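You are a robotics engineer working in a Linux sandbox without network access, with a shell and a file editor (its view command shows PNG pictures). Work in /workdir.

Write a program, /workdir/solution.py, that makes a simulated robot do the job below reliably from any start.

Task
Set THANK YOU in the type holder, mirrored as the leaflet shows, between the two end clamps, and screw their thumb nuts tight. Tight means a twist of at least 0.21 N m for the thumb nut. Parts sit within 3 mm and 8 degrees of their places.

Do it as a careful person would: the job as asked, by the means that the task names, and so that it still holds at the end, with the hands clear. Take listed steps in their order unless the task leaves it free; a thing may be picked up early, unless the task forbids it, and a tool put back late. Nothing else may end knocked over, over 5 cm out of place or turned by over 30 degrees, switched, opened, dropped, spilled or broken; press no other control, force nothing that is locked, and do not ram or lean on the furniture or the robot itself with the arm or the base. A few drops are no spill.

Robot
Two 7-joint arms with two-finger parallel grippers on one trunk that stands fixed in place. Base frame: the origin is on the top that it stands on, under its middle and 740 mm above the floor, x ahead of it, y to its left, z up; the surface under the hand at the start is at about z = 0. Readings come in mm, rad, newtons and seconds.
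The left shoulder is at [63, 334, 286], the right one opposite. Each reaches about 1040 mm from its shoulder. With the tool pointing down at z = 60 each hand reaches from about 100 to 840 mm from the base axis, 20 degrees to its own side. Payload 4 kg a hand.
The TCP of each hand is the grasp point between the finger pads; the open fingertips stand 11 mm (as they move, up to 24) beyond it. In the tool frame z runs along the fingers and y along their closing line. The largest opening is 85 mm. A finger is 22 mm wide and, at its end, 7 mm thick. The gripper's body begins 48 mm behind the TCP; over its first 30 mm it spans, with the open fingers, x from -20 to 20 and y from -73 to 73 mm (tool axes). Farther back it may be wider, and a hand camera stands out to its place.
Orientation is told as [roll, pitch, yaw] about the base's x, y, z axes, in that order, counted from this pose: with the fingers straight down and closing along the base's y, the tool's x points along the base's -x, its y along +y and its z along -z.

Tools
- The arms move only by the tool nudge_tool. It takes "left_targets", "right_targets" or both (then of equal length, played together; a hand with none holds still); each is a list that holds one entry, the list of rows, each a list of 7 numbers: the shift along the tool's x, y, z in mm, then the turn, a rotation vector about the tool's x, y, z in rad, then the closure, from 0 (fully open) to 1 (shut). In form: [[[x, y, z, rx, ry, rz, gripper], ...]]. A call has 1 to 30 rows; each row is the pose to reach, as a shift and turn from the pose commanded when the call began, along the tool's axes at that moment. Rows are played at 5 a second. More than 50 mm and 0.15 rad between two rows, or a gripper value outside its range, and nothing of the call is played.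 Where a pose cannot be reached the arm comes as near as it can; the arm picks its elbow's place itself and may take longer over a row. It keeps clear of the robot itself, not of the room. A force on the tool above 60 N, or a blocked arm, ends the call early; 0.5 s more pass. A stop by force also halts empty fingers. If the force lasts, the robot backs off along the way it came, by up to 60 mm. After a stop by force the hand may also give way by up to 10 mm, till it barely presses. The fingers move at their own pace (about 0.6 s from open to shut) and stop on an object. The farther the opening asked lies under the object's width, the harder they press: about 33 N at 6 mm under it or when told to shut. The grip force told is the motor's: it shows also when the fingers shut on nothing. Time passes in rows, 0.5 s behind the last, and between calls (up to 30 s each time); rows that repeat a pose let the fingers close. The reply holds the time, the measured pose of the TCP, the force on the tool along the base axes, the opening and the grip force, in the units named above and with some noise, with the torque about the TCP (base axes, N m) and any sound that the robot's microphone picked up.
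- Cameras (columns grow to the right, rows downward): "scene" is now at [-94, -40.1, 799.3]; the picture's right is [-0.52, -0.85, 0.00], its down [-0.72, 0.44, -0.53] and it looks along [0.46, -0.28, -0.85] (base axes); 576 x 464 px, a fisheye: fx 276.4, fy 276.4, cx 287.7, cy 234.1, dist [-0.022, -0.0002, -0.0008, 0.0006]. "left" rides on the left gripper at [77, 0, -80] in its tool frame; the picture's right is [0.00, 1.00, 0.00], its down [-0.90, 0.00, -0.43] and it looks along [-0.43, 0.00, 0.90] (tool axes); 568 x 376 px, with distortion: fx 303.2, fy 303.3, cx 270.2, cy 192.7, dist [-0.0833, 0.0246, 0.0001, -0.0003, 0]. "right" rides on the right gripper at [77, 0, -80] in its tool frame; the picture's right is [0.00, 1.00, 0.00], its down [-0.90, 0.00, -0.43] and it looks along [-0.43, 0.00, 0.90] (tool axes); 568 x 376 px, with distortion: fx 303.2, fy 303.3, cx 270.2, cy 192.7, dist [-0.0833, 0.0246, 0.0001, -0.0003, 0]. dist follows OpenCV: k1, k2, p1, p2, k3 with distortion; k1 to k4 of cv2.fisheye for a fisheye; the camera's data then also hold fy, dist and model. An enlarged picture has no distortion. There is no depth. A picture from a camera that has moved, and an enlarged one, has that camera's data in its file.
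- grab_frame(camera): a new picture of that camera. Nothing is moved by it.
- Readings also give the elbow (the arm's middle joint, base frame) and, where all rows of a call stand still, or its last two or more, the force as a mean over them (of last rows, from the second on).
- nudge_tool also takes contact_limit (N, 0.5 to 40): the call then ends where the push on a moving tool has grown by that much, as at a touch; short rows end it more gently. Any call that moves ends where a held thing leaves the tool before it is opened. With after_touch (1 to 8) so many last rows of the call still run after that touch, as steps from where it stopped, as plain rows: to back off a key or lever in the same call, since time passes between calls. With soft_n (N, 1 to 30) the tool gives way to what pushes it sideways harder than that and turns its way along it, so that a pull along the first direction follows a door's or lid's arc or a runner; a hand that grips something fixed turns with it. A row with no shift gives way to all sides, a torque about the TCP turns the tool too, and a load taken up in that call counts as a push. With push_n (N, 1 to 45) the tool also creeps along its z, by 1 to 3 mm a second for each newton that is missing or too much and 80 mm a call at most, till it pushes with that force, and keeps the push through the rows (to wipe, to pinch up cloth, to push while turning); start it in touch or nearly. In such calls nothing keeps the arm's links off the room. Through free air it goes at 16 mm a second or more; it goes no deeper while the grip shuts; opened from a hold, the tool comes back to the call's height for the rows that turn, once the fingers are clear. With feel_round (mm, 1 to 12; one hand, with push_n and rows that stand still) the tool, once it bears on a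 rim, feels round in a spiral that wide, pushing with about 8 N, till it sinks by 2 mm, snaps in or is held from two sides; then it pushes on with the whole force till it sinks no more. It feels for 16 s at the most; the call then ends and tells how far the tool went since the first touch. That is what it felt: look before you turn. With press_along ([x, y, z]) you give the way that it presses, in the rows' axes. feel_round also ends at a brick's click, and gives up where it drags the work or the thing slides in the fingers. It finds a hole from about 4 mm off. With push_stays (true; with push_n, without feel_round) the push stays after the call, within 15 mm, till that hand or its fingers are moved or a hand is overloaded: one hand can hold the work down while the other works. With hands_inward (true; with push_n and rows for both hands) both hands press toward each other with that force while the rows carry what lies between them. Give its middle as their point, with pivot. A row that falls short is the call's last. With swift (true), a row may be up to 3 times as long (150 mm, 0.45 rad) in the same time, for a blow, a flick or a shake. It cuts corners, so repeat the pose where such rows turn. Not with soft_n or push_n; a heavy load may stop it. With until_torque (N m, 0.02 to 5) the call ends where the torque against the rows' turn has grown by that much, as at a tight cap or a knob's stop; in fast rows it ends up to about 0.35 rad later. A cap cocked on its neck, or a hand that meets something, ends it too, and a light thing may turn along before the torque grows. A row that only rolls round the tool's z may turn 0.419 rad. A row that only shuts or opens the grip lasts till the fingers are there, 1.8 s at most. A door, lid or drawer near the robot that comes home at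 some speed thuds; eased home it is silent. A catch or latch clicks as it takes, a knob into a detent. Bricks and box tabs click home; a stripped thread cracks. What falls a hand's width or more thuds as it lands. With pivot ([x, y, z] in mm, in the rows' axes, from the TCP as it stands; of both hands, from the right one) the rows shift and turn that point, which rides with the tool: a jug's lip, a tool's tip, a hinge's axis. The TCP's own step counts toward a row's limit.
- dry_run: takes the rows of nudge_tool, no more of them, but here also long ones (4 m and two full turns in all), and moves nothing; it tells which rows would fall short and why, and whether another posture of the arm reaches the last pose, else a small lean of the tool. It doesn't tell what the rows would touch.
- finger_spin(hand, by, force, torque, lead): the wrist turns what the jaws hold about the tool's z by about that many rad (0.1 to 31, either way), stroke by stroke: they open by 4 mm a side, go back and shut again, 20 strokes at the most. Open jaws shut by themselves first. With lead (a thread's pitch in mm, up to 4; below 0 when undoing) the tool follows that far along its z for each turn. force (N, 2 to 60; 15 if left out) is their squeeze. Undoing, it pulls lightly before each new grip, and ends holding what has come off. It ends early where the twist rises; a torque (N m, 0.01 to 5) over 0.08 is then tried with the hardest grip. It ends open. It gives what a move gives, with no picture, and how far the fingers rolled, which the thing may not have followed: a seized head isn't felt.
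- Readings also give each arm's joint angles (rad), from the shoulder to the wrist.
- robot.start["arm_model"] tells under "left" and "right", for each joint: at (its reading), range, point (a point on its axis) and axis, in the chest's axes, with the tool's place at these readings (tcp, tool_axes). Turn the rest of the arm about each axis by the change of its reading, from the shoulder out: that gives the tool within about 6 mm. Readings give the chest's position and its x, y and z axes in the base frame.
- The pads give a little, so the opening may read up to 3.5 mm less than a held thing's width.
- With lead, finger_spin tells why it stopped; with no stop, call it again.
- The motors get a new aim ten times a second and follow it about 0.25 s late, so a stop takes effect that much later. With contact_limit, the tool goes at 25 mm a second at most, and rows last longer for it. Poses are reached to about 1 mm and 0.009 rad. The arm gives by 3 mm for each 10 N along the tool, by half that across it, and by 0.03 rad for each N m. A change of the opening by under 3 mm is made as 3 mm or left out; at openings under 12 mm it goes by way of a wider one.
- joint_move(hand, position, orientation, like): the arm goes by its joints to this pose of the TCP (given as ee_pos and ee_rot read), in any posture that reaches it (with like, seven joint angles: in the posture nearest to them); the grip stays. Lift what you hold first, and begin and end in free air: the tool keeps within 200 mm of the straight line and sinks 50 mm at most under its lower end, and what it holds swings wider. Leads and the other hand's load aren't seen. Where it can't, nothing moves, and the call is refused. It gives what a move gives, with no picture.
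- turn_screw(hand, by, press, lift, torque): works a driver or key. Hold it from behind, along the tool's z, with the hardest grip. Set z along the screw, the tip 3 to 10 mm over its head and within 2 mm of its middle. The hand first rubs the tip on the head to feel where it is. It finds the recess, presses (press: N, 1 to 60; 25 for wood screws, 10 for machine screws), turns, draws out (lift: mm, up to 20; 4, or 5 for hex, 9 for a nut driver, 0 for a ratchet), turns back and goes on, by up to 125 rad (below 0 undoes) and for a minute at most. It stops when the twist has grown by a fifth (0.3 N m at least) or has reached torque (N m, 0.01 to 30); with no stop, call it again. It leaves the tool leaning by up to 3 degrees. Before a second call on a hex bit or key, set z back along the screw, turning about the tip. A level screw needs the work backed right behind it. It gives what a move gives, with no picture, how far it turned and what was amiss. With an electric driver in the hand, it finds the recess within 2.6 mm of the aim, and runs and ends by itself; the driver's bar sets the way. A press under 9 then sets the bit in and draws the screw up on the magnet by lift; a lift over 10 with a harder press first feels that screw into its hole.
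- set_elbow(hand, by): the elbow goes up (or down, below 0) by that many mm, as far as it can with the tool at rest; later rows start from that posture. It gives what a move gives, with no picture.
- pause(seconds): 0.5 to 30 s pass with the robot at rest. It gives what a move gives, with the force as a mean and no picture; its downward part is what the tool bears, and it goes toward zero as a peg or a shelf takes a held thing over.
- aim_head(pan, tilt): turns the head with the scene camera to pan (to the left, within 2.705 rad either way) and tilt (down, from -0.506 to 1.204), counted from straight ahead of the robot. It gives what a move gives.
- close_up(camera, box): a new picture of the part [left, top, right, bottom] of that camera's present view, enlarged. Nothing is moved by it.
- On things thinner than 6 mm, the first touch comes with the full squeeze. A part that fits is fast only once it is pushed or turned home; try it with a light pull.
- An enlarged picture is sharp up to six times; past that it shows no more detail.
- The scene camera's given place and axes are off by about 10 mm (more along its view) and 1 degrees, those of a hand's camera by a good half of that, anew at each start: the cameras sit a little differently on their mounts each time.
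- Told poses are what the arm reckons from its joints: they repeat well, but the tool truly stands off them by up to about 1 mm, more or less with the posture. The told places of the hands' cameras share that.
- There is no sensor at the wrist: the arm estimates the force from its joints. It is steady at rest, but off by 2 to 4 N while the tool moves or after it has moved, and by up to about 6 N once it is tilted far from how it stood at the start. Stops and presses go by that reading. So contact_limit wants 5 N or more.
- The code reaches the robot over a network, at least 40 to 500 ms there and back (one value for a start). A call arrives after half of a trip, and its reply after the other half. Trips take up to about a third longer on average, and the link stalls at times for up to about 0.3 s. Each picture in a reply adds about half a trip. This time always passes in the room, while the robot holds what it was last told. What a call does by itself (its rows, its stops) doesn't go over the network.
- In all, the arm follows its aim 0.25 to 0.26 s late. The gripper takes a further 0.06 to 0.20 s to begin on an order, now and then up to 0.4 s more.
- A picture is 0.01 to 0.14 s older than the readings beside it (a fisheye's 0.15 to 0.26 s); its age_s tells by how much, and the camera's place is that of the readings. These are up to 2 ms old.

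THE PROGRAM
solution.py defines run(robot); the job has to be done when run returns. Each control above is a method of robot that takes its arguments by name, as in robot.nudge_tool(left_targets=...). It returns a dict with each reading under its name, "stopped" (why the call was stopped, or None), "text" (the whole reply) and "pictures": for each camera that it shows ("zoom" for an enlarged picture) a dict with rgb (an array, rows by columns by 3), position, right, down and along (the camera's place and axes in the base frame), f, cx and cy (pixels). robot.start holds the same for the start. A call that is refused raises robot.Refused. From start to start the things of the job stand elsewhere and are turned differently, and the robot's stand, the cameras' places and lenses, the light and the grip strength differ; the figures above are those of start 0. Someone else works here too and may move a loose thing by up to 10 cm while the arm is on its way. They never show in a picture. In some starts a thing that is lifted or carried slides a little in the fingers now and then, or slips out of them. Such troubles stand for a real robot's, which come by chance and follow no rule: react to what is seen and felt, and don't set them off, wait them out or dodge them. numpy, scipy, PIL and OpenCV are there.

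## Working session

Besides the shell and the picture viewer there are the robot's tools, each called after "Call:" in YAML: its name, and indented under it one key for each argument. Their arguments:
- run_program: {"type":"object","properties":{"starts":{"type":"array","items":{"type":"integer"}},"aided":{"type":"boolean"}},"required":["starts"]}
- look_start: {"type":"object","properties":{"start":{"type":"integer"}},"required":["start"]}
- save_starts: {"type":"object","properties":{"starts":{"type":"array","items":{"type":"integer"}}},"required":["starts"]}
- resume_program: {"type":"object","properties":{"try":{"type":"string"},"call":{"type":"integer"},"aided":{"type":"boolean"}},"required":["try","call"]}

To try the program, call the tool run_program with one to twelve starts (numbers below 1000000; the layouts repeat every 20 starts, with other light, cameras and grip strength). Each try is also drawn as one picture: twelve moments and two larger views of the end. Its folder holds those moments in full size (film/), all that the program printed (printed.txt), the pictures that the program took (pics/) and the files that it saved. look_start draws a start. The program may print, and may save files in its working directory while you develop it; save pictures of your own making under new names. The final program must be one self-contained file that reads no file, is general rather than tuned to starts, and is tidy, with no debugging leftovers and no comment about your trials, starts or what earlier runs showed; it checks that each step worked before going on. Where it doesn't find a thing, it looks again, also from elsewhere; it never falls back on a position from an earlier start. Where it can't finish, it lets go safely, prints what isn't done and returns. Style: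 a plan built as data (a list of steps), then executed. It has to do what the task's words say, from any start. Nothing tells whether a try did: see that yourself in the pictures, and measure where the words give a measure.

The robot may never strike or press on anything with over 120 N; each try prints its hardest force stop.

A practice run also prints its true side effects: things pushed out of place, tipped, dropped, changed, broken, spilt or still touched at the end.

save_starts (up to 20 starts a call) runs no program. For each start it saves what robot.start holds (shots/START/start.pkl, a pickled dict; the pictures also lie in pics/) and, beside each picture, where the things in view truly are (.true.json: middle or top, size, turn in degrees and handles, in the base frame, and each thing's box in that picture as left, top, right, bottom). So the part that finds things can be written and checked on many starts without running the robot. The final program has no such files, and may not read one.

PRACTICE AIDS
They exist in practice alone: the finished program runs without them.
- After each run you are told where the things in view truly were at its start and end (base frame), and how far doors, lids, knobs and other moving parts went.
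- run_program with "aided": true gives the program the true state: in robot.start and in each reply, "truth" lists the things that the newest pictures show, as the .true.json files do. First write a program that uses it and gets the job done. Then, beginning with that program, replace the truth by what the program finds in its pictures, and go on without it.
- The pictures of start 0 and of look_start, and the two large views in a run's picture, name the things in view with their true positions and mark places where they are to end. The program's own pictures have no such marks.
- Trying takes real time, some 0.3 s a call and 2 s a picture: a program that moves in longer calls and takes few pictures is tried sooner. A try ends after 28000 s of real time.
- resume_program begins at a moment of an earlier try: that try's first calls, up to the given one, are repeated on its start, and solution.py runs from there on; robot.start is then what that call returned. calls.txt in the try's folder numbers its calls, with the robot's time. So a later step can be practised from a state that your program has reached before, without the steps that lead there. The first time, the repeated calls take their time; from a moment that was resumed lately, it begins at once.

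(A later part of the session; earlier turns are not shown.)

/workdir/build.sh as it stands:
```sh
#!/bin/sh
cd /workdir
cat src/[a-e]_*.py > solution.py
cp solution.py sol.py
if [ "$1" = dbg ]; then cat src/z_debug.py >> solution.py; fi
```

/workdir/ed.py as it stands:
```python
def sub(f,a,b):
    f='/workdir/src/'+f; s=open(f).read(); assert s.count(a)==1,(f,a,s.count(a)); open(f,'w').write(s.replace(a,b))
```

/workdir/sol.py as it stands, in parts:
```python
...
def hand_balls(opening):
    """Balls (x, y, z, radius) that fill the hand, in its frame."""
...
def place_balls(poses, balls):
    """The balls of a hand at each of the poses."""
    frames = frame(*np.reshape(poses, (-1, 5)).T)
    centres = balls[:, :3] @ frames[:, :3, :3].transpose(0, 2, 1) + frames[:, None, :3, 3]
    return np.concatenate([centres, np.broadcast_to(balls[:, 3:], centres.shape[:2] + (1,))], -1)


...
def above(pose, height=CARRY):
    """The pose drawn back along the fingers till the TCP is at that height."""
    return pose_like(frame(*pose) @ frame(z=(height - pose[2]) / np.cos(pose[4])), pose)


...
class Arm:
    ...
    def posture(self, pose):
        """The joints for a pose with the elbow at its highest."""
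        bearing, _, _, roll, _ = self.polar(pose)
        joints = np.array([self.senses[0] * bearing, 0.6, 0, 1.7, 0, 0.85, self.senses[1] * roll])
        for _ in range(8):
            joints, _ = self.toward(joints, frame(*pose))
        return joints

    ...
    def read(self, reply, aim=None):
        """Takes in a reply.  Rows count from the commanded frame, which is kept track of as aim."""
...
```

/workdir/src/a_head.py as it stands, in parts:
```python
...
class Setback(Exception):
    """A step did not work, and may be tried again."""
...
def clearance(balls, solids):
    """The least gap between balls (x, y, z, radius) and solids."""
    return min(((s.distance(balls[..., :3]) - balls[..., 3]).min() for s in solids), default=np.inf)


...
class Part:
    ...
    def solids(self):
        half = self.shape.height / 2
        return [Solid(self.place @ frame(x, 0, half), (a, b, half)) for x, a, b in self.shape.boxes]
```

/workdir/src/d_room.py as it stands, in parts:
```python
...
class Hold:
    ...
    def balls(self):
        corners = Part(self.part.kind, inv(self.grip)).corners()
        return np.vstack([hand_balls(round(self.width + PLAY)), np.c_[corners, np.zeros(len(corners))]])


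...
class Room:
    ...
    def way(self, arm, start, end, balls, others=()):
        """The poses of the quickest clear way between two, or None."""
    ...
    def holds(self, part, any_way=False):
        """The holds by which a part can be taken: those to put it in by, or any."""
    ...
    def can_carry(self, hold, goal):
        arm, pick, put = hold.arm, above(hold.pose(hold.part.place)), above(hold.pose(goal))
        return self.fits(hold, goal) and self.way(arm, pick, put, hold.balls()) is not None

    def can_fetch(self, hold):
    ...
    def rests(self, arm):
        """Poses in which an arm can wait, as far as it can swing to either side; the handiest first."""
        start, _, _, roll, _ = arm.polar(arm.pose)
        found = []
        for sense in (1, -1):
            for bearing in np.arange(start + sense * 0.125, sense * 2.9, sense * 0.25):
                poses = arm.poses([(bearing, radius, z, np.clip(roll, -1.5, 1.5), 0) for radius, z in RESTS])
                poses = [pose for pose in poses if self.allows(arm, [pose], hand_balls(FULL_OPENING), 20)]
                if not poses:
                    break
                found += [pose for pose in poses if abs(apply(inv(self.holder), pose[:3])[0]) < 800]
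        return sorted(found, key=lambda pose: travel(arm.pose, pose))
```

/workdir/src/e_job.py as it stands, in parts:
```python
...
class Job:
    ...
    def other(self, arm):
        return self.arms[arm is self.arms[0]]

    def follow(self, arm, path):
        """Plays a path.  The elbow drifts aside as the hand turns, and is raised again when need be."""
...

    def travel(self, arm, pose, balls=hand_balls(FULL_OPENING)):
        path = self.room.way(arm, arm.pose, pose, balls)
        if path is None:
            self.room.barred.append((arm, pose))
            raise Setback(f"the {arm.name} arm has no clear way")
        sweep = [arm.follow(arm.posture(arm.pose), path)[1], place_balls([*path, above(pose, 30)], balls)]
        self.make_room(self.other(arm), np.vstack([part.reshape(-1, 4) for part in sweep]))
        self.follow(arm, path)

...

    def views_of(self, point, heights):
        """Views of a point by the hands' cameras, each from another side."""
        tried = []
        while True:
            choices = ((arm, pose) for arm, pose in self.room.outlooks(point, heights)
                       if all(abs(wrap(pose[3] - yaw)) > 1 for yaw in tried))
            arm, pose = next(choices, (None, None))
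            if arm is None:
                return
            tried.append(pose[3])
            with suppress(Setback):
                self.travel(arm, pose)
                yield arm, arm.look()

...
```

```bash
cd /workdir && export OMP_NUM_THREADS=1; python - <<'E'
from ed import sub
sub('d_room.py','''        return sorted(found, key=lambda pose: travel(arm.pose, pose))''','''        return sorted(found, key=lambda pose: travel(arm.pose, pose) + norm(pose[:2] - arm.shoulder[:2]) / 200
                      - norm(pose[:2] + arm.shoulder[:2] * (-1, 1)) / 100)''')
s=open('src/e_job.py').read(); i=s.index('    def travel(self'); k=s.index('    def views_of')
s=s[:i]+'''    def balls(self, arm):
        """Balls that fill the hand and what it holds."""
        if self.hold and self.hold.arm is arm:
            return self.hold.balls()
        return hand_balls(round(arm.opening))

    def travel(self, arm, pose):
        """Takes an arm to a pose.  It first draws back if the other arm cannot get out of its way."""
        for _ in range(2):
            path = self.room.way(arm, arm.pose, pose, self.balls(arm))
            if path is None:
                break
            sweep = [arm.follow(arm.posture(arm.pose), path)[1], place_balls([*path, above(pose, 30)], self.balls(arm))]
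            if self.make_room(self.other(arm), np.vstack([part.reshape(-1, 4) for part in sweep])):
                return self.follow(arm, path)
            self.rest(arm, sorted(self.room.rests(arm), key=lambda rest: -norm(rest[:2] - self.other(arm).pose[:2])))
        self.room.barred.append((arm, pose))
        raise Setback(f"the {arm.name} arm has no clear way")

    def make_room(self, arm, sweep):
        """Takes an arm out of the way of the other.  Returns whether that worked."""
        gap = clearance(sweep, arm.solids())
        if gap < 50:
            gaps = [(min(clearance(sweep, arm.solids(pose)), 70), pose) for pose in self.room.rests(arm)]
            self.rest(arm, [pose for wider, pose in sorted(gaps, key=lambda pair: -pair[0]) if wider > max(gap, 0) + 10])
        return clearance(sweep, arm.solids()) > 5

    def rest(self, arm, poses):
        for pose in itertools.islice(poses, 4):
            path = self.room.way(arm, arm.pose, pose, self.balls(arm), self.other(arm).solids())
            if path is not None:
                return self.follow(arm, path)

'''+s[k:]
s=s.replace(', hold.balls())\n',')\n')
open('src/e_job.py','w').write(s)
E
grep -n "self.travel" src/e_job.py
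./build.sh; (timeout 570 python tmp/t_job.py 0 16 0 1 2 3 4 5 6 7 > tmp/p1.txt 2>&1 &  timeout 570 python tmp/t_job.py 0 8 9 10 11 12 13 14 17 18 19 > tmp/p2.txt 2>&1; wait); cat tmp/p1.txt tmp/p2.txt | uniq -c
```

```text
88:                self.travel(arm, pose)
142:                    self.travel(arm, pose)
362:        self.travel(arm, above(hold.pose(hold.part.place)))
365:            self.travel(arm, above(hold.pose(goal)))
383:                self.travel(hold.arm, above(hold.pose(spot)))
      1 START 16 rests [16, 82]
      1   views [6, 6] t 426 cpu 29 end z [450, 330]
      1 START 0 rests [21, 74]
      1   views [6, 6] t 381 cpu 14 end z [330, 330]
      1 START 1 rests [60, 75]
      1   views [6, 6] t 392 cpu 24 end z [330, 330]
      1 START 2 rests [71, 73]
      1   views [6, 6] t 425 cpu 26 end z [330, 330]
      1 START 3 rests [75, 46]
      1   views [6, 6] t 360 cpu 23 end z [330, 330]
      1 START 4 rests [32, 83]
      1   views [6, 6] t 376 cpu 21 end z [330, 330]
      1 START 5 rests [82, 22]
      1   views [6, 6] t 354 cpu 19 end z [330, 135]
      1 START 6 rests [36, 82]
      1   views [6, 6] t 432 cpu 38 end z [330, 330]
      1 START 7 rests [83, 32]
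      1   views [6, 6] t 378 cpu 19 end z [330, 330]
      1 START 8 rests [19, 83]
      1   views [6, 6] t 445 cpu 52 end z [450, 330]
      1 START 9 rests [19, 82]
      1   views [6, 6] t 416 cpu 26 end z [330, 330]
      1 START 10 rests [22, 75]
      1   views [6, 6] t 370 cpu 23 end z [330, 330]
      1 START 11 rests [57, 83]
      1   views [6, 6] t 455 cpu 30 end z [330, 330]
      1 START 12 rests [74, 29]
      1   views [6, 6] t 412 cpu 23 end z [330, 330]
      1 START 13 rests [30, 75]
      1   views [6, 6] t 410 cpu 25 end z [450, 330]
      1 START 14 rests [21, 75]
      1   views [6, 6] t 341 cpu 21 end z [330, 330]
      1 START 17 rests [19, 82]
      1   views [6, 6] t 379 cpu 24 end z [450, 330]
      1 START 18 rests [22, 74]
      1   views [6, 6] t 388 cpu 23 end z [330, 330]
      1 START 19 rests [56, 83]
      1   views [6, 6] t 484 cpu 38 end z [330, 330]
```

```bash
cd /workdir && ./build.sh dbg
```

```text
(no output)
```

Call:
run_program:
  starts: [4,6,7,9,10,11,12,13,14,16,17,18]
  aided: true

```text
start 4: the program ran to its end; ended at 366 s after 237 calls; force stops 0; side effects: none; picture: runs/018_start4/film.png
truly, at the start (base frame, mm): letter t block middle [515.0, -546.0, 14.0], turned -102.0 degrees; letter h block middle [512.0, -189.0, 14.0], turned -141.0 degrees; letter a block middle [601.0, -404.0, 14.0], turned -20.0 degrees; letter n block middle [483.0, -396.0, 14.0], turned -82.0 degrees; letter k block middle [304.0, -385.0, 14.0], turned -59.0 degrees; heart block middle [224.0, -123.0, 14.0], turned 58.0 degrees; letter y block middle [402.0, -499.0, 14.0], turned -91.0 degrees; letter o block middle [345.0, -71.0, 14.0], turned -13.0 degrees; letter u block middle [569.0, -318.0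, 14.0], turned 134.0 degrees; heart block middle [152.0, -139.0, 14.0], turned 171.0 degrees; end clamp middle [210.0, 7.0, 5.0], turned 132.0 degrees; end clamp middle [641.0, -526.0, 5.0], turned -35.0 degrees; thumb nut middle [271.0, 144.0, 7.0], turned -156.0 degrees; thumb nut middle [801.0, -410.0, 7.0], turned -23.0 degrees; leaflet middle [596.0, -40.0, 133.0], turned -45.0 degrees
truly, at the end (base frame, mm): letter t block middle [511.0, -488.0, 16.0], turned -110.0 degrees; letter h block middle [443.0, -227.0, 26.0], turned 135.0 degrees; letter a block middle [426.0, -210.0, 26.0], turned -45.0 degrees; letter n block middle [408.0, -192.0, 26.0], turned -44.0 degrees; letter k block middle [391.0, -175.0, 26.0], turned -44.0 degrees; heart block middle [224.0, -123.0, 14.0], turned 58.0 degrees; letter y block middle [402.0, -499.0, 14.0], turned -91.0 degrees; letter o block middle [345.0, -71.0, 14.0], turned -13.0 degrees; letter u block middle [569.0, -318.0, 14.0], turned 134.0 degrees; heart block middle [152.0, -139.0, 14.0], turned 171.0 degrees; end clamp middle [343.0, -167.0, 17.0], turned 136.0 degrees; end clamp middle [469.0, -293.0, 17.0], turned -45.0 degrees; thumb nut middle [271.0, 144.0, 7.0], turned -156.0 degrees; thumb nut middle [801.0, -410.0, 7.0], turned -23.0 degrees; leaflet middle [596.0, -40.0, 133.0], turned -45.0 degrees
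95 Setback: the spot on the table is taken.
173 SLIP right [519.1, -422.9, 91.5]
176 Setback: the right arm was stopped on its way: stopped in row 4 (right hand): the held thing left th
end 237 365.6

start 6: the program ran to its end; ended at 640 s after 356 calls; force stops 0; side effects: none; picture: runs/018_start6/film.png
truly, at the start (base frame, mm): letter t block middle [394.0, -374.0, 14.0], turned 144.0 degrees; letter h block middle [25.0, -254.0, 14.0], turned -155.0 degrees; letter a block middle [387.0, -59.0, 14.0], turned 1.0 degrees; letter n block middle [485.0, -139.0, 14.0], turned 66.0 degrees; letter k block middle [245.0, -325.0, 14.0], turned -121.0 degrees; heart block middle [105.0, 151.0, 14.0], turned 161.0 degrees; letter y block middle [471.0, -345.0, 14.0], turned -24.0 degrees; letter o block middle [127.0, -100.0, 14.0], turned -144.0 degrees; letter u block middle [681.0, -344.0, 14.0], turned -133.0 degrees; heart block middle [253.0, 84.0, 14.0], turned 157.0 degrees; end clamp middle [144.0, 33.0, 5.0], turned 124.0 degrees; end clamp middle [558.0, -514.0, 5.0], turned -74.0 degrees; thumb nut middle [145.0, 241.0, 7.0], turned 153.0 degrees; thumb nut middle [559.0, -360.0, 7.0], turned 176.0 degrees; leaflet middle [543.0, 16.0, 133.0], turned -47.0 degrees
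truly, at the end (base frame, mm): letter t block middle [389.0, -174.0, 26.0], turned -45.0 degrees; letter h block middle [372.0, -156.0, 26.0], turned -45.0 degrees; letter a block middle [354.0, -139.0, 26.0], turned -45.0 degrees; letter n block middle [337.0, -122.0, 26.0], turned 135.0 degrees; letter k block middle [321.0, -105.0, 26.0], turned -45.0 degrees; heart block middle [349.0, -214.0, 26.0], turned -44.0 degrees; letter y block middle [332.0, -197.0, 26.0], turned -45.0 degrees; letter o block middle [314.0, -179.0, 26.0], turned 135.0 degrees; letter u block middle [297.0, -162.0, 26.0], turned -45.0 degrees; heart block middle [281.0, -145.0, 26.0], turned -45.0 degrees; end clamp middle [399.0, -224.0, 17.0], turned -45.0 degrees; end clamp middle [272.0, -96.0, 17.0], turned 135.0 degrees; thumb nut middle [406.0, -230.0, 36.0], turned -154.0 degrees; thumb nut middle [264.0, -89.0, 36.0], turned 175.0 degrees
322 Setback: the right arm cannot go the way that was planned.
327 Setback: the right arm cannot go the way that was planned.
end 356 640.2

start 7: the program ran to its end; ended at 636 s after 338 calls; force stops 0; side effects: none; picture: runs/018_start7/film.png
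truly, at the start (base frame, mm): letter t block middle [299.0, 378.0, 14.0], turned 25.0 degrees; letter h block middle [366.0, 353.0, 14.0], turned -88.0 degrees; letter a block middle [236.0, 62.0, 14.0], turned 113.0 degrees; letter n block middle [374.0, 505.0, 14.0], turned -43.0 degrees; letter k block middle [499.0, 191.0, 14.0], turned -154.0 degrees; heart block middle [610.0, 423.0, 14.0], turned 124.0 degrees; letter y block middle [109.0, -102.0, 14.0], turned 18.0 degrees; letter o block middle [542.0, 367.0, 14.0], turned 29.0 degrees; letter u block middle [97.0, 194.0, 14.0], turned 124.0 degrees; heart block middle [801.0, 275.0, 14.0], turned 85.0 degrees; end clamp middle [581.0, 620.0, 5.0], turned 49.0 degrees; end clamp middle [164.0, 10.0, 5.0], turned 57.0 degrees; thumb nut middle [663.0, 376.0, 7.0], turned 3.0 degrees; thumb nut middle [311.0, -111.0, 7.0], turned -159.0 degrees; leaflet middle [556.0, 27.0, 133.0], turned -140.0 degrees
truly, at the end (base frame, mm): letter t block middle [392.0, 176.0, 26.0], turned -135.0 degrees; letter h block middle [409.0, 194.0, 26.0], turned -135.0 degrees; letter a block middle [426.0, 211.0, 26.0], turned -135.0 degrees; letter n block middle [444.0, 228.0, 26.0], turned 45.0 degrees; letter k block middle [460.0, 245.0, 26.0], turned -135.0 degrees; heart block middle [420.0, 285.0, 26.0], turned -134.0 degrees; letter y block middle [370.0, 234.0, 26.0], turned -134.0 degrees; letter o block middle [386.0, 251.0, 26.0], turned 46.0 degrees; letter u block middle [403.0, 268.0, 26.0], turned -134.0 degrees; heart block middle [351.0, 217.0, 26.0], turned -135.0 degrees; end clamp middle [342.0, 166.0, 17.0], turned -135.0 degrees; end clamp middle [469.0, 294.0, 17.0], turned 45.0 degrees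; thumb nut middle [335.0, 160.0, 36.0], turned -16.0 degrees
115 Setback: the N does not sit in the fingers as it should.
146 Setback: the A does not sit in the fingers as it should.
end 338 635.5

start 9: the program ran to its end; ended at 503 s after 318 calls; force stops 0; side effects: none; picture: runs/018_start9/film.png
truly, at the start (base frame, mm): letter t block middle [254.0, -360.0, 14.0], turned 171.0 degrees; letter h block middle [120.0, -92.0, 14.0], turned -13.0 degrees; letter a block middle [496.0, -322.0, 14.0], turned 96.0 degrees; letter n block middle [271.0, 222.0, 14.0], turned -119.0 degrees; letter k block middle [296.0, -405.0, 14.0], turned 126.0 degrees; heart block middle [163.0, -288.0, 14.0], turned -49.0 degrees; letter y block middle [412.0, -170.0, 14.0], turned -69.0 degrees; letter o block middle [209.0, -79.0, 14.0], turned -140.0 degrees; letter u block middle [473.0, -616.0, 14.0], turned -141.0 degrees; heart block middle [262.0, -59.0, 14.0], turned 69.0 degrees; end clamp middle [68.0, 86.0, 5.0], turned 22.0 degrees; end clamp middle [434.0, -492.0, 5.0], turned -24.0 degrees; thumb nut middle [281.0, 96.0, 7.0], turned 156.0 degrees; thumb nut middle [734.0, -337.0, 7.0], turned 74.0 degrees; leaflet middle [526.0, -84.0, 133.0], turned -47.0 degrees
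truly, at the end (base frame, mm): letter t block middle [390.0, -244.0, 26.0], turned -45.0 degrees; letter h block middle [372.0, -227.0, 26.0], turned -45.0 degrees; letter a block middle [355.0, -210.0, 26.0], turned -45.0 degrees; letter n block middle [338.0, -193.0, 26.0], turned -45.0 degrees; letter k block middle [320.0, -175.0, 26.0], turned -45.0 degrees; heart block middle [349.0, -285.0, 26.0], turned -45.0 degrees; letter y block middle [332.0, -267.0, 26.0], turned -45.0 degrees; letter o block middle [315.0, -250.0, 26.0], turned -45.0 degrees; letter u block middle [298.0, -233.0, 26.0], turned -45.0 degrees; heart block middle [281.0, -217.0, 26.0], turned -45.0 degrees; end clamp middle [400.0, -294.0, 17.0], turned -45.0 degrees; end clamp middle [272.0, -167.0, 17.0], turned 136.0 degrees; thumb nut middle [264.0, -160.0, 36.0], turned -144.0 degrees; thumb nut middle [406.0, -301.0, 36.0], turned 113.0 degrees; leaflet middle [526.0, -84.0, 133.0], turned -47.0 degrees
end 318 503.1

start 10: the program ran to its end; ended at 513 s after 309 calls; force stops 0; side effects: none; picture: runs/018_start10/film.png
truly, at the start (base frame, mm): letter t block middle [463.0, -491.0, 14.0], turned -99.0 degrees; letter h block middle [246.0, 69.0, 14.0], turned 5.0 degrees; letter a block middle [424.0, -429.0, 14.0], turned 4.0 degrees; letter n block middle [218.0, -123.0, 14.0], turned -106.0 degrees; letter k block middle [508.0, -190.0, 14.0], turned 129.0 degrees; heart block middle [242.0, -34.0, 14.0], turned 59.0 degrees; letter y block middle [796.0, -335.0, 14.0], turned -64.0 degrees; letter o block middle [325.0, -315.0, 14.0], turned -24.0 degrees; letter u block middle [668.0, -424.0, 14.0], turned 136.0 degrees; heart block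 middle [437.0, -129.0, 14.0], turned 44.0 degrees; end clamp middle [93.0, -105.0, 5.0], turned 164.0 degrees; end clamp middle [721.0, -511.0, 5.0], turned -69.0 degrees; thumb nut middle [147.0, 118.0, 7.0], turned -35.0 degrees; thumb nut middle [594.0, -479.0, 7.0], turned 8.0 degrees; leaflet middle [581.0, -54.0, 133.0], turned -49.0 degrees
truly, at the end (base frame, mm): letter t block middle [459.0, -244.0, 26.0], turned -45.0 degrees; letter h block middle [443.0, -227.0, 26.0], turned -45.0 degrees; letter a block middle [426.0, -210.0, 26.0], turned -45.0 degrees; letter n block middle [409.0, -193.0, 26.0], turned -45.0 degrees; letter k block middle [392.0, -176.0, 26.0], turned -44.0 degrees; heart block middle [420.0, -285.0, 26.0], turned -45.0 degrees; letter y block middle [403.0, -267.0, 26.0], turned -45.0 degrees; letter o block middle [385.0, -250.0, 26.0], turned -45.0 degrees; letter u block middle [368.0, -233.0, 26.0], turned -45.0 degrees; heart block middle [351.0, -216.0, 26.0], turned -45.0 degrees; end clamp middle [342.0, -166.0, 17.0], turned 135.0 degrees; end clamp middle [469.0, -294.0, 17.0], turned -45.0 degrees; thumb nut middle [477.0, -301.0, 36.0], turned -31.0 degrees; thumb nut middle [335.0, -160.0, 36.0], turned 79.0 degrees; leaflet middle [581.0, -54.0, 133.0], turned -49.0 degrees
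78 Setback: the fingers did not shut on the clamp.
end 309 512.5

start 11: the program ran to its end; ended at 692 s after 364 calls; force stops 0; side effects: none; picture: runs/018_start11/film.png
truly, at the start (base frame, mm): letter t block middle [167.0, -293.0, 14.0], turned -58.0 degrees; letter h block middle [381.0, -17.0, 14.0], turned 107.0 degrees; letter a block middle [306.0, -512.0, 14.0], turned 108.0 degrees; letter n block middle [247.0, -29.0, 14.0], turned -179.0 degrees; letter k block middle [160.0, -345.0, 14.0], turned -66.0 degrees; heart block middle [211.0, -137.0, 14.0], turned -157.0 degrees; letter y block middle [562.0, -479.0, 14.0], turned 58.0 degrees; letter o block middle [408.0, -97.0, 14.0], turned 54.0 degrees; letter u block middle [248.0, -539.0, 14.0], turned -30.0 degrees; heart block middle [415.0, -236.0, 14.0], turned 99.0 degrees; end clamp middle [154.0, 59.0, 5.0], turned 94.0 degrees; end clamp middle [387.0, -593.0, 5.0], turned 80.0 degrees; thumb nut middle [487.0, 104.0, 7.0], turned -61.0 degrees; thumb nut middle [443.0, -679.0, 7.0], turned -112.0 degrees; leaflet middle [559.0, -227.0, 133.0], turned -94.0 degrees
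truly, at the end (base frame, mm): letter t block middle [352.0, -298.0, 26.0], turned -90.0 degrees; letter h block middle [353.0, -273.0, 26.0], turned 90.0 degrees; letter a block middle [352.0, -249.0, 26.0], turned -90.0 degrees; letter n block middle [353.0, -225.0, 26.0], turned 90.0 degrees; letter k block middle [353.0, -200.0, 26.0], turned -90.0 degrees; heart block middle [296.0, -297.0, 26.0], turned -90.0 degrees; letter y block middle [296.0, -273.0, 26.0], turned -90.0 degrees; letter o block middle [296.0, -249.0, 26.0], turned 90.0 degrees; letter u block middle [295.0, -225.0, 26.0], turned -90.0 degrees; heart block middle [296.0, -201.0, 26.0], turned -90.0 degrees; end clamp middle [324.0, -160.0, 17.0], turned 91.0 degrees; end clamp middle [323.0, -340.0, 17.0], turned -90.0 degrees; thumb nut middle [324.0, -150.0, 36.0], turned -34.0 degrees; thumb nut middle [324.0, -350.0, 36.0], turned -30.0 degrees
end 364 691.5

start 12: the program ran to its end; ended at 549 s after 344 calls; force stops 0; side effects: none; picture: runs/018_start12/film.png
truly, at the start (base frame, mm): letter t block middle [249.0, -50.0, 14.0], turned -48.0 degrees; letter h block middle [315.0, 515.0, 14.0], turned -42.0 degrees; letter a block middle [293.0, 285.0, 14.0], turned 132.0 degrees; letter n block middle [603.0, 300.0, 14.0], turned -10.0 degrees; letter k block middle [192.0, 207.0, 14.0], turned -41.0 degrees; heart block middle [375.0, 369.0, 14.0], turned 142.0 degrees; letter y block middle [228.0, 243.0, 14.0], turned -158.0 degrees; letter o block middle [803.0, 394.0, 14.0], turned -55.0 degrees; letter u block middle [97.0, -43.0, 14.0], turned 45.0 degrees; heart block middle [355.0, 310.0, 14.0], turned -166.0 degrees; end clamp middle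 [618.0, 440.0, 5.0], turned 29.0 degrees; end clamp middle [130.0, 64.0, 5.0], turned 147.0 degrees; thumb nut middle [748.0, 342.0, 7.0], turned -147.0 degrees; thumb nut middle [172.0, -95.0, 7.0], turned -153.0 degrees; leaflet middle [505.0, -6.0, 133.0], turned -132.0 degrees
truly, at the end (base frame, mm): letter t block middle [393.0, 177.0, 26.0], turned -135.0 degrees; letter h block middle [410.0, 194.0, 26.0], turned -135.0 degrees; letter a block middle [426.0, 211.0, 26.0], turned -135.0 degrees; letter n block middle [444.0, 228.0, 26.0], turned 45.0 degrees; letter k block middle [460.0, 245.0, 26.0], turned -135.0 degrees; heart block middle [352.0, 217.0, 26.0], turned -135.0 degrees; letter y block middle [369.0, 234.0, 26.0], turned -135.0 degrees; letter o block middle [386.0, 251.0, 26.0], turned -135.0 degrees; letter u block middle [403.0, 268.0, 26.0], turned -135.0 degrees; heart block middle [420.0, 285.0, 26.0], turned -135.0 degrees; end clamp middle [470.0, 294.0, 17.0], turned 46.0 degrees; end clamp middle [343.0, 168.0, 17.0], turned -135.0 degrees; thumb nut middle [477.0, 301.0, 36.0], turned -146.0 degrees; thumb nut middle [335.0, 160.0, 36.0], turned -153.0 degrees; leaflet middle [505.0, -6.0, 133.0], turned -132.0 degrees
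end 344 548.8

start 13: the program ran to its end; ended at 649 s after 435 calls; force stops 0; side effects: none; picture: runs/018_start13/film.png
truly, at the start (base frame, mm): letter t block middle [404.0, -390.0, 14.0], turned -66.0 degrees; letter h block middle [380.0, 115.0, 14.0], turned -7.0 degrees; letter a block middle [557.0, -455.0, 14.0], turned 33.0 degrees; letter n block middle [268.0, -325.0, 14.0], turned -92.0 degrees; letter k block middle [385.0, -515.0, 14.0], turned 87.0 degrees; heart block middle [246.0, -257.0, 14.0], turned 175.0 degrees; letter y block middle [240.0, -405.0, 14.0], turned 37.0 degrees; letter o block middle [295.0, -74.0, 14.0], turned 53.0 degrees; letter u block middle [682.0, -310.0, 14.0], turned -55.0 degrees; heart block middle [582.0, -282.0, 14.0], turned -106.0 degrees; end clamp middle [133.0, 7.0, 5.0], turned 123.0 degrees; end clamp middle [576.0, -610.0, 5.0], turned 10.0 degrees; thumb nut middle [224.0, -43.0, 7.0], turned -172.0 degrees; thumb nut middle [736.0, -471.0, 7.0], turned 38.0 degrees; leaflet middle [619.0, -56.0, 133.0], turned -46.0 degrees
truly, at the end (base frame, mm): 
215 Setback: there is no way to take the U.
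271 Setback: the spot on the table is taken.
330 SLIP right [736.7, -470.0, 92.6]
333 Setback: the right arm did not get through: stopped in row 2 (right hand): the held thing left the t
360 SLIP right [785.2, -382.9, 92.4]
363 Setback: the right arm did not get through: stopped in row 2 (right hand): the held thing left the t
382 SLIP right [681.9, -354.9, 92.2]
385 Setback: the right arm was stopped on its way: stopped in row 3 (right hand): the held thing left th
407 Setback: the nut does not sit in the fingers as it should.
410 Setback: the spot on the table is taken.
413 Setback: the spot on the table is taken.
416 Setback: the spot on the table is taken.
419 Setback: the spot on the table is taken.
422 Setback: the spot on the table is taken.
end 435 649.0

start 14: the program ran to its end; ended at 213 s after 133 calls; force stops 0; side effects: none; picture: runs/018_start14/film.png
truly, at the start (base frame, mm): letter t block middle [430.0, -80.0, 14.0], turned -35.0 degrees; letter h block middle [367.0, -313.0, 14.0], turned -89.0 degrees; letter a block middle [523.0, -365.0, 14.0], turned -84.0 degrees; letter n block middle [254.0, -331.0, 14.0], turned 136.0 degrees; letter k block middle [556.0, -316.0, 14.0], turned -171.0 degrees; heart block middle [333.0, 74.0, 14.0], turned 121.0 degrees; letter y block middle [359.0, -386.0, 14.0], turned -15.0 degrees; letter o block middle [251.0, -143.0, 14.0], turned 25.0 degrees; letter u block middle [575.0, -243.0, 14.0], turned 33.0 degrees; heart block middle [513.0, -161.0, 14.0], turned -137.0 degrees; end clamp middle [180.0, -61.0, 5.0], turned 84.0 degrees; end clamp middle [576.0, -446.0, 5.0], turned -116.0 degrees; thumb nut middle [351.0, 149.0, 7.0], turned -47.0 degrees; thumb nut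 middle [663.0, -337.0, 7.0], turned -72.0 degrees; leaflet middle [596.0, -41.0, 133.0], turned -45.0 degrees
truly, at the end (base frame, mm): letter t block middle [430.0, -80.0, 14.0], turned -35.0 degrees; letter h block middle [367.0, -313.0, 14.0], turned -89.0 degrees; letter a block middle [523.0, -365.0, 14.0], turned -84.0 degrees; letter n block middle [254.0, -331.0, 14.0], turned 136.0 degrees; letter k block middle [392.0, -176.0, 26.0], turned -45.0 degrees; heart block middle [333.0, 74.0, 14.0], turned 121.0 degrees; letter y block middle [359.0, -386.0, 14.0], turned -15.0 degrees; letter o block middle [251.0, -143.0, 14.0], turned 25.0 degrees; letter u block middle [575.0, -243.0, 14.0], turned 33.0 degrees; heart block middle [513.0, -161.0, 14.0], turned -137.0 degrees; end clamp middle [342.0, -167.0, 17.0], turned 135.0 degrees; end clamp middle [470.0, -295.0, 17.0], turned -45.0 degrees; thumb nut middle [351.0, 149.0, 7.0], turned -47.0 degrees; thumb nut middle [663.0, -337.0, 7.0], turned -72.0 degrees; leaflet middle [596.0, -41.0, 133.0], turned -45.0 degrees
112 Setback: there is no way to take the N.
119 Setback: there is no way to take the N.
125 Setback: there is no way to take the N.
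131 Setback: there is no way to take the N.
end 133 213.1

start 16: the program ran to its end; ended at 338 s after 224 calls; force stops 0; side effects: none; picture: runs/018_start16/film.png
truly, at the start (base frame, mm): letter t block middle [411.0, -201.0, 14.0], turned -33.0 degrees; letter h block middle [107.0, 128.0, 14.0], turned -172.0 degrees; letter a block middle [302.0, -379.0, 14.0], turned 89.0 degrees; letter n block middle [282.0, -50.0, 14.0], turned -154.0 degrees; letter k block middle [240.0, -474.0, 14.0], turned -4.0 degrees; heart block middle [161.0, -240.0, 14.0], turned 76.0 degrees; letter y block middle [331.0, -204.0, 14.0], turned 109.0 degrees; letter o block middle [-64.0, -66.0, 14.0], turned -68.0 degrees; letter u block middle [344.0, -76.0, 14.0], turned 22.0 degrees; heart block middle [277.0, 12.0, 14.0], turned -47.0 degrees; end clamp middle [-51.0, 151.0, 5.0], turned -119.0 degrees; end clamp middle [531.0, -348.0, 5.0], turned -45.0 degrees; thumb nut middle [37.0, 232.0, 7.0], turned 97.0 degrees; thumb nut middle [583.0, -267.0, 7.0], turned 137.0 degrees; leaflet middle [399.0, 88.0, 133.0], turned -46.0 degrees
truly, at the end (base frame, mm): letter t block middle [248.0, -103.0, 26.0], turned -45.0 degrees; letter h block middle [230.0, -85.0, 26.0], turned 135.0 degrees; letter a block middle [213.0, -68.0, 26.0], turned -45.0 degrees; letter n block middle [196.0, -51.0, 26.0], turned 135.0 degrees; letter k block middle [179.0, -34.0, 26.0], turned -45.0 degrees; heart block middle [161.0, -240.0, 14.0], turned 76.0 degrees; letter y block middle [331.0, -204.0, 14.0], turned 109.0 degrees; letter o block middle [-64.0, -66.0, 14.0], turned -68.0 degrees; letter u block middle [344.0, -76.0, 14.0], turned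 22.0 degrees; heart block middle [277.0, 12.0, 14.0], turned -47.0 degrees; end clamp middle [257.0, -152.0, 17.0], turned -45.0 degrees; end clamp middle [130.0, -26.0, 17.0], turned 135.0 degrees; thumb nut middle [37.0, 232.0, 7.0], turned 97.0 degrees; thumb nut middle [583.0, -267.0, 7.0], turned 137.0 degrees; leaflet middle [399.0, 88.0, 133.0], turned -46.0 degrees
204 Setback: there is no way to take the heart.
210 Setback: there is no way to take the heart.
216 Setback: there is no way to take the heart.
222 Setback: there is no way to take the heart.
end 224 337.6

start 17: the program ran to its end; ended at 466 s after 315 calls; force stops 0; side effects: none; picture: runs/018_start17/film.png
truly, at the start (base frame, mm): letter t block middle [264.0, -449.0, 14.0], turned -11.0 degrees; letter h block middle [439.0, -114.0, 14.0], turned -84.0 degrees; letter a block middle [497.0, -166.0, 14.0], turned 157.0 degrees; letter n block middle [38.0, -147.0, 14.0], turned 4.0 degrees; letter k block middle [536.0, -243.0, 14.0], turned -81.0 degrees; heart block middle [171.0, -21.0, 14.0], turned -67.0 degrees; letter y block middle [362.0, -439.0, 14.0], turned -116.0 degrees; letter o block middle [213.0, 72.0, 14.0], turned -160.0 degrees; letter u block middle [639.0, -456.0, 14.0], turned 177.0 degrees; heart block middle [192.0, -202.0, 14.0], turned -140.0 degrees; end clamp middle [98.0, 100.0, 5.0], turned 72.0 degrees; end clamp middle [486.0, -398.0, 5.0], turned -43.0 degrees; thumb nut middle [185.0, 126.0, 7.0], turned -123.0 degrees; thumb nut middle [683.0, -299.0, 7.0], turned -94.0 degrees; leaflet middle [468.0, 59.0, 133.0], turned -44.0 degrees
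truly, at the end (base frame, mm): letter t block middle [389.0, -173.0, 26.0], turned -45.0 degrees; letter h block middle [372.0, -156.0, 26.0], turned -45.0 degrees; letter a block middle [355.0, -139.0, 26.0], turned -45.0 degrees; letter n block middle [338.0, -122.0, 26.0], turned -45.0 degrees; letter k block middle [321.0, -105.0, 26.0], turned -45.0 degrees; heart block middle [349.0, -214.0, 26.0], turned -45.0 degrees; letter y block middle [332.0, -197.0, 26.0], turned -45.0 degrees; letter o block middle [314.0, -180.0, 26.0], turned 135.0 degrees; letter u block middle [298.0, -162.0, 26.0], turned -45.0 degrees; heart block middle [281.0, -145.0, 26.0], turned -45.0 degrees; end clamp middle [399.0, -222.0, 17.0], turned -45.0 degrees; end clamp middle [272.0, -97.0, 17.0], turned 135.0 degrees; thumb nut middle [264.0, -89.0, 36.0], turned -123.0 degrees; thumb nut middle [406.0, -231.0, 36.0], turned -92.0 degrees; leaflet middle [468.0, 59.0, 133.0], turned -44.0 degrees
208 Setback: the U does not sit in the fingers as it should.
end 315 466.0

start 18: the program ran to its end; ended at 221 s after 129 calls; force stops 0; side effects: none; picture: runs/018_start18/film.png
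truly, at the start (base frame, mm): letter t block middle [586.0, -487.0, 14.0], turned 179.0 degrees; letter h block middle [328.0, -306.0, 14.0], turned 38.0 degrees; letter a block middle [476.0, -298.0, 14.0], turned 109.0 degrees; letter n block middle [163.0, -98.0, 14.0], turned 141.0 degrees; letter k block middle [608.0, -407.0, 14.0], turned -88.0 degrees; heart block middle [204.0, 193.0, 14.0], turned 114.0 degrees; letter y block middle [305.0, -462.0, 14.0], turned 43.0 degrees; letter o block middle [65.0, -119.0, 14.0], turned 5.0 degrees; letter u block middle [228.0, -230.0, 14.0], turned -80.0 degrees; heart block middle [51.0, 221.0, 14.0], turned -156.0 degrees; end clamp middle [123.0, 114.0, 5.0], turned 144.0 degrees; end clamp middle [498.0, -401.0, 5.0], turned -66.0 degrees; thumb nut middle [253.0, 115.0, 7.0], turned -112.0 degrees; thumb nut middle [701.0, -334.0, 7.0], turned -108.0 degrees; leaflet middle [509.0, -61.0, 133.0], turned -41.0 degrees
truly, at the end (base frame, mm): letter t block middle [586.0, -487.0, 14.0], turned 179.0 degrees; letter h block middle [328.0, -306.0, 14.0], turned 38.0 degrees; letter a block middle [476.0, -298.0, 14.0], turned 109.0 degrees; letter n block middle [163.0, -98.0, 14.0], turned 141.0 degrees; letter k block middle [321.0, -105.0, 26.0], turned -45.0 degrees; heart block middle [204.0, 193.0, 14.0], turned 114.0 degrees; letter y block middle [305.0, -462.0, 14.0], turned 43.0 degrees; letter o block middle [65.0, -119.0, 14.0], turned 5.0 degrees; letter u block middle [228.0, -230.0, 14.0], turned -80.0 degrees; heart block middle [51.0, 221.0, 14.0], turned -156.0 degrees; end clamp middle [272.0, -96.0, 17.0], turned 135.0 degrees; end clamp middle [399.0, -223.0, 17.0], turned -45.0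 degrees; thumb nut middle [253.0, 115.0, 7.0], turned -112.0 degrees; thumb nut middle [701.0, -334.0, 7.0], turned -108.0 degrees; leaflet middle [509.0, -61.0, 133.0], turned -41.0 degrees
109 Setback: there is no way to take the N.
115 Setback: there is no way to take the N.
121 Setback: there is no way to take the N.
127 Setback: there is no way to take the N.
end 129 220.4
```

```bash
cd /workdir; awk '/^\[32[0-9] /,/^\[412 /' runs/018_start13/log.txt | grep -v "set_e\|notice" | cut -c1-200; for s in 14 18 16; do echo == $s; grep -B3 -m1 "NONE" runs/018_start$s/log.txt | cut -c1-200; done
```

```text
[320 t489 r895] nudge r 1 {'contact_limit': 14} [419.1, -282.8, 48.4] [0.002, -0.016, -0.782] F [0.1, -1.2, 4.8] w 32.0 q [-0.28  0.65 -0.58  2.12  0.7   0.56  1.54] 0.9 
[320 t489 r895] lower ((0, 0),) -> 0.0 part [-0.2   0.49  0.04 -0.03  0.11 -0.02] cpu 0.0
[321 t490 r896] nudge r 1  [418.7, -282.9, 46.9] [0.002, -0.016, -0.782] F [-0.4, -0.7, 1.5] w 41.6 q [-0.27  0.65 -0.57  2.12  0.71  0.55  1.53] 0.9 
[322 t491 r896] nudge r 1  [417.5, -282.4, 91.1] [0.004, -0.017, -0.782] F [-0.6, 0.1, 0.5] w 41.6 q [-0.36  0.56 -0.69  2.09  0.6   0.67  1.62] 0.7 
[323 t491 r897] fit share 0.80 n 60 d [ 0.36  0.6  -0.01 -0.   -0.05  1.43] at [ 421.79 -283.68   12.08   -0.76] cpu 0.1
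Done: set the heart at x 48, y -28.
[323 t491 r898] plan screw the nut at x -100, y 0: right final pick [ 733.72 -466.76   28.45    5.5    -0.  ] put [ 336.38 -158.99   48.69    5.5    -0.  ] cpu 0.2
[325 t495 r900] nudge r 9  [734.7, -467.0, 92.2] [0.0, -0.002, -0.782] F [-0.4, 0.1, 1.3] w 38.9 q [-0.36  1.19 -0.63  0.64  0.59  1.42  2.36] 2.0 
[327 t496 r903] fit share 1.00 n 72 d [ 1.38 -0.82 -0.02  0.    0.03  0.  ] at [ 736.7  -470.1     1.44   -0.79] cpu 0.0
[328 t501 r906] nudge r 17 {'contact_limit': 14} [737.1, -469.8, 28.2] [-0.002, 0.0, -0.788] F [-0.8, -1.5, 1.4] w 38.9 q [-0.29  1.23 -0.33  0.67  0.33  1.27  2.44] 2.9 
[329 t502 r907] nudge r 1  [737.0, -469.7, 28.0] [-0.002, 0.0, -0.788] F [-0.9, -1.5, 1.6] w 28.3 q [-0.29  1.23 -0.33  0.67  0.33  1.27  2.44] 0.8 
[330 t504 r908] nudge r 2  [736.7, -470.0, 92.6] [-0.002, 0.0, -0.79] F [-1.1, -0.5, 0.1] w 0.0 q [-0.29  1.16 -0.34  0.61  0.31  1.4   2.45] 1.2 ['stopped in row 2 (right hand): the held thing left t
[331 t505 r909] pause r 0 {'seconds': 1} [736.7, -470.0, 92.5] [-0.002, 0.0, -0.79] F [-1.2, -0.4, 0.1] w 0.0 q [-0.29  1.16 -0.34  0.61  0.31  1.4   2.45] 1.2 
Setback: the right arm did not get through: stopped in row 2 (right hand): the held thing left the tool; the commanded pose is now the measured one.
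[334 t507 r912] nudge r 1  [736.7, -470.0, 92.5] [-0.002, 0.0, -0.79] F [-1.2, -0.4, 0.0] w 38.9 q [-0.29  1.16 -0.34  0.61  0.31  1.4   2.45] 1.1 
[334 t507 r912] SEARCH nut
[341 t507 r935] plan screw the nut at x -100, y 0: left final pick [220.55 -39.45  26.16   3.14   0.  ] put [ 335.07 -160.     48.83    3.14    0.  ] cpu 0.3
[343 t525 r945] nudge l 9  [219.4, -39.8, 89.7] [-0.007, 0.003, 3.135] F [1.2, 0.5, 0.8] w 38.9 q [ 1.42  0.54  0.35  1.97 -0.28  0.68 -0.89] 1.7 
[344 t525 r946] fit share 0.97 n 72 d [ 0.22 -0.89 -0.    0.01 -0.01  0.  ] at [224.3  -43.52  -0.47  -0.78] cpu 0.0
[345 t531 r950] nudge l 18 {'contact_limit': 14} [223.4, -42.7, 24.9] [-0.005, 0.003, -3.14] F [0.3, 0.4, 0.1] w 38.9 q [ 1.35  0.69  0.27  2.   -0.35  0.51 -0.83] 3.4 
[346 t532 r951] nudge l 1  [223.4, -42.8, 25.1] [-0.005, 0.003, -3.14] F [0.8, -0.3, -0.4] w 28.8 q [ 1.35  0.68  0.27  2.   -0.35  0.51 -0.83] 0.9 
[347 t533 r952] nudge l 2  [223.8, -43.2, 91.2] [-0.005, 0.003, -3.14] F [-0.5, 0.2, -0.5] w 28.8 q [ 1.41  0.55  0.35  1.95 -0.27  0.69 -0.89] 1.4 
[349 t534 r954] nudge l 4  [334.3, -160.2, 90.1] [-0.002, -0.002, -3.142] F [1.1, 0.6, -1.2] w 28.8 q [ 1.25  0.82  0.35  1.38 -0.31  1.   -0.83] 1.7 
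[350 t534 r955] fit share 0.97 n 72 d [ 0.08 -0.48  0.66 -0.51  0.87 -0.01] at [ 333.96 -160.55   63.75   -0.79] cpu 0.0
[351 t537 r958] nudge l 10 {'contact_limit': 14} [334.1, -160.0, 54.6] [0.002, 0.019, -3.141] F [-1.4, 1.4, 1.4] w 28.8 q [ 1.26  0.86  0.34  1.42 -0.31  0.9  -0.83] 3.0 
[351 t537 r958] lower ((0, 17.5), (0, 6.5)) -> 6.4 part [-0.25 -0.87  6.44  0.11  0.12 -0.02] cpu 0.0
[352 t538 r959] nudge l 1  [333.9, -159.8, 53.4] [0.002, 0.019, -3.141] F [0.2, 1.1, -0.6] w 38.9 q [ 1.26  0.86  0.34  1.42 -0.31  0.9  -0.83] 0.8 
[353 t539 r960] nudge l 1  [333.5, -159.7, 90.9] [0.004, 0.02, 3.141] F [0.4, 1.2, -2.0] w 38.4 q [ 1.26  0.81  0.36  1.4  -0.29  0.97 -0.85] 0.6 
[354 t539 r961] fit share 0.97 n 72 d [ 0.56 -0.24 -0.    0.   -0.01 -0.  ] at [ 335.34 -160.58   29.32   -0.78] cpu 0.0
Done: screw the nut at x -100, y 0.
[354 t539 r962] plan screw the nut at x 100, y 0: right RELOC pick [ 775.23 -385.22   29.55    5.5    -0.1 ] put [ 695.04 -362.92   29.22    5.7    -0.1 ] cpu 0.8
[356 t542 r964] nudge r 3  [770.2, -381.7, 91.4] [0.0, -0.103, -0.784] F [0.4, -0.1, 1.5] w 38.9 q [-0.12  1.15 -0.29  0.64  0.35  1.31  2.28] 1.6 
[357 t542 r966] fit share 0.75 n 72 d [ 2.89 -0.11  0.   -0.   -0.    0.01] at [ 790.98 -389.73    1.62   -0.79] cpu 0.0
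[358 t547 r970] nudge r 18 {'contact_limit': 14} [789.2, -388.1, 29.3] [-0.002, -0.103, -0.784] F [-0.9, 0.6, 1.7] w 38.9 q [-0.11  1.29 -0.28  0.52  0.36  1.28  2.31] 3.6 
[359 t549 r972] nudge r 1  [789.0, -388.1, 29.6] [-0.002, -0.103, -0.784] F [-0.7, 0.4, 1.0] w 28.8 q [-0.11  1.29 -0.28  0.53  0.36  1.28  2.31] 1.8 
[360 t550 r973] nudge r 2  [785.2, -382.9, 92.4] [0.0, -0.103, -0.784] F [0.2, 0.9, 0.9] w 0.0 q [-0.1   1.21 -0.29  0.49  0.35  1.38  2.31] 1.2 ['stopped in row 2 (right hand): the held thing left th
[361 t552 r974] pause r 0 {'seconds': 1} [785.2, -382.9, 92.3] [-0.002, -0.103, -0.784] F [0.1, 0.9, 0.8] w 0.0 q [-0.1   1.21 -0.29  0.49  0.35  1.39  2.31] 1.1 
Setback: the right arm did not get through: stopped in row 2 (right hand): the held thing left the tool; the commanded pose is now the measured one.
[364 t553 r977] nudge r 1  [785.2, -382.9, 92.4] [-0.002, -0.103, -0.784] F [0.0, 1.0, 0.9] w 38.9 q [-0.1   1.21 -0.29  0.49  0.35  1.39  2.31] 0.7 
[364 t553 r977] SEARCH nut
[373 t567 r1002] nudge r 5  [702.6, -267.4, 220.5] [0.0, -0.009, -0.526] F [-0.9, -1.1, 0.5] w 38.9 q [-0.02  0.93 -0.38  0.71  0.31  1.53  2.39] 1.2 
[374 t567 r1005] plan screw the nut at x 100, y 0: right RELOC pick [ 795.16 -356.36   30.35    5.5    -0.2 ] put [ 693.1  -361.63   29.94    5.7    -0.2 ] cpu 0.7
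[376 t571 r1008] nudge r 4  [786.4, -346.5, 92.6] [0.002, -0.202, -0.782] F [0.7, -0.1, 1.4] w 38.9 q [-0.04  1.13 -0.25  0.7   0.4   1.21  2.18] 1.4 
[377 t571 r1010] fit share 0.64 n 72 d [ 3.36 -0.64  0.    0.   -0.01 -0.02] at [ 801.21 -361.1     1.65   -0.79] cpu 0.1
[378 t577 r1013] nudge r 17 {'contact_limit': 14} [797.8, -357.1, 30.1] [-0.003, -0.195, -0.782] F [-0.3, -1.1, 1.7] w 38.9 q [-0.04  1.24 -0.24  0.64  0.41  1.16  2.19] 3.3 
[379 t579 r1015] nudge r 1  [797.8, -357.2, 30.6] [-0.002, -0.197, -0.782] F [-1.5, -1.0, 3.4] w 28.3 q [-0.04  1.24 -0.24  0.64  0.41  1.16  2.19] 1.6 
[380 t580 r1016] nudge r 2  [788.3, -348.9, 91.5] [-0.002, -0.197, -0.789] F [-0.6, -1.0, 0.2] w 28.3 q [-0.04  1.14 -0.25  0.67  0.4   1.23  2.19] 1.2 
[382 t582 r1018] nudge r 3  [681.9, -354.9, 92.2] [-0.004, -0.204, -0.585] F [0.0, -0.4, 1.4] w 0.0 q [-0.14  0.85 -0.3   1.33  0.46  0.87  2.24] 1.3 ['stopped in row 3 (right hand): the held thing le
[383 t583 r1019] pause r 0 {'seconds': 1} [682.1, -354.8, 91.9] [-0.003, -0.201, -0.585] F [0.0, -0.2, 1.3] w 0.0 q [-0.14  0.85 -0.3   1.32  0.46  0.87  2.24] 1.0 
Setback: the right arm was stopped on its way: stopped in row 3 (right hand): the held thing left the tool; the commanded pose is now the measured one.
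[386 t585 r1022] nudge r 1  [682.1, -354.9, 91.9] [-0.003, -0.201, -0.585] F [-0.1, -0.3, 1.3] w 38.9 q [-0.14  0.85 -0.3   1.32  0.46  0.87  2.24] 0.8 
[386 t585 r1022] SEARCH nut
[395 t601 r1050] nudge r 5  [596.3, -231.9, 219.7] [-0.002, -0.009, -0.526] F [-0.4, 0.4, 0.6] w 38.9 q [-0.06  0.67 -0.45  1.26  0.29  1.27  2.23] 1.2 
[396 t601 r1054] plan screw the nut at x 100, y 0: right final pick [ 730.94 -351.5    28.37    5.5    -0.  ] put [ 477.74 -300.47   49.33    5.34   -0.  ] cpu 0.2
[398 t606 r1057] nudge r 6  [731.7, -351.4, 91.1] [0.002, 0.005, -0.784] F [-0.8, -0.1, -0.4] w 38.9 q [-0.14  1.1  -0.34  0.76  0.3   1.32  2.26] 1.4 
[399 t606 r1059] fit share 0.74 n 72 d [ 1.16 -0.33 -0.    0.    0.01 -0.  ] at [ 735.17 -353.99    1.38   -0.79] cpu 0.1
[400 t611 r1062] nudge r 17 {'contact_limit': 14} [735.4, -353.9, 28.3] [0.002, 0.002, -0.782] F [0.2, 0.2, 0.4] w 38.9 q [-0.14  1.18 -0.33  0.8   0.32  1.2   2.26] 2.9 
[401 t612 r1063] nudge r 1  [735.2, -354.0, 28.5] [0.002, 0.002, -0.782] F [-0.1, 0.2, 0.2] w 28.1 q [-0.14  1.18 -0.33  0.8   0.32  1.2   2.26] 1.0 
[402 t613 r1064] nudge r 2  [734.8, -353.6, 91.2] [0.0, 0.004, -0.782] F [-0.9, 0.2, -0.4] w 28.1 q [-0.14  1.11 -0.34  0.74  0.31  1.33  2.27] 1.2 
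[404 t616 r1068] nudge l 11  [280.0, 224.3, 133.8] [0.007, -0.004, -2.513] F [1.0, 0.0, -1.2] w 38.4 q [ 1.    0.16  0.65  2.4  -0.18  0.61 -0.84] 2.9 
[406 t618 r1072] nudge r 6  [477.4, -299.9, 91.7] [0.002, -0.002, -0.945] F [0.3, -0.3, 0.4] w 28.1 q [-0.14  0.57 -0.3   1.9   0.26  0.7   1.89] 2.5 
[407 t618 r1073] fit share 0.49 n 72 d [-1.04  0.31  0.03 -0.01  5.01  0.  ] at [ 477.12 -298.89   64.72   -0.94] cpu 0.1
Setback: the nut does not sit in the fingers as it should.
[409 t620 r1075] nudge r 4  [400.2, -406.0, 92.0] [0.002, -0.005, -0.586] F [0.3, -1.1, 1.1] w 28.1 q [-0.55  0.48 -0.43  2.13  0.36  0.59  2.42] 1.9 
Setback: the spot on the table is taken.
[412 t622 r1079] nudge r 2  [356.9, -363.3, 91.6] [0.0, -0.007, -0.588] F [0.5, -0.1, 0.3] w 28.1 q [-0.46  0.41 -0.44  2.28  0.35  0.51  2.29] 1.2 
== 14
[107 t176 r422] nudge l 17  [252.4, -329.9, 90.2] [-0.002, -0.009, 2.351] F [-1.1, 1.1, -0.6] w 42.5 q [ 1.36  1.14  0.3   0.64 -0.28  1.4  -0.39] 4.5 
[108 t176 r425] notice H[366, -314, 90] N[256, -331, -45] T[274, -345, -45] | A H N O T T U Y heart heart nut nut unseen 301 cpu 1.0
[108 t176 r425] fit share 0.96 n 152 d [-1.61 -1.14  0.04 -0.   -0.09  0.1 ] at [ 254.26 -331.06    0.08   -0.78] cpu 0.0
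[108 t176 r425] plan set the N at x -25, y 28: NONE cpu 0.2
== 18
[105 t191 r484] nudge l 12  [163.6, -99.1, 91.9] [0.002, -0.002, 2.361] F [0.4, 2.0, 0.2] w 41.6 q [ 1.48  0.59  0.22  1.84 -0.18  0.74 -0.38] 4.9 
[106 t191 r488] notice N[163, -98, -36] O[66, -118, 9] T[184, -109, -36] | A H N O T T U Y heart heart nut nut unseen 302 cpu 1.0
[106 t191 r488] fit share 0.96 n 154 d [-1.04  0.12  0.05 -0.   -0.03 -3.74] at [161.91 -97.28   0.11  -0.69] cpu 0.0
[106 t191 r488] plan set the N at x -25, y 28: NONE cpu 0.2
== 16
[200 t314 r675] nudge l 9  [277.7, 13.1, 91.1] [0.0, -0.009, 2.356] F [1.6, 0.0, 1.5] w 41.5 q [ 1.35  0.54  0.53  2.03 -0.42  0.69  0.24] 1.8 
[201 t314 r679] notice heart[278, 10, -45] T[299, -2, -45] | O T T U Y heart nut nut unseen 238 cpu 1.2
[201 t314 r679] fit share 0.95 n 60 d [-1.02  0.38  0.01 -0.   -0.08 -2.54] at [277.8   11.46   0.21  -0.83] cpu 0.0
[201 t314 r679] plan set the heart at x -49, y -28: NONE cpu 0.2
```

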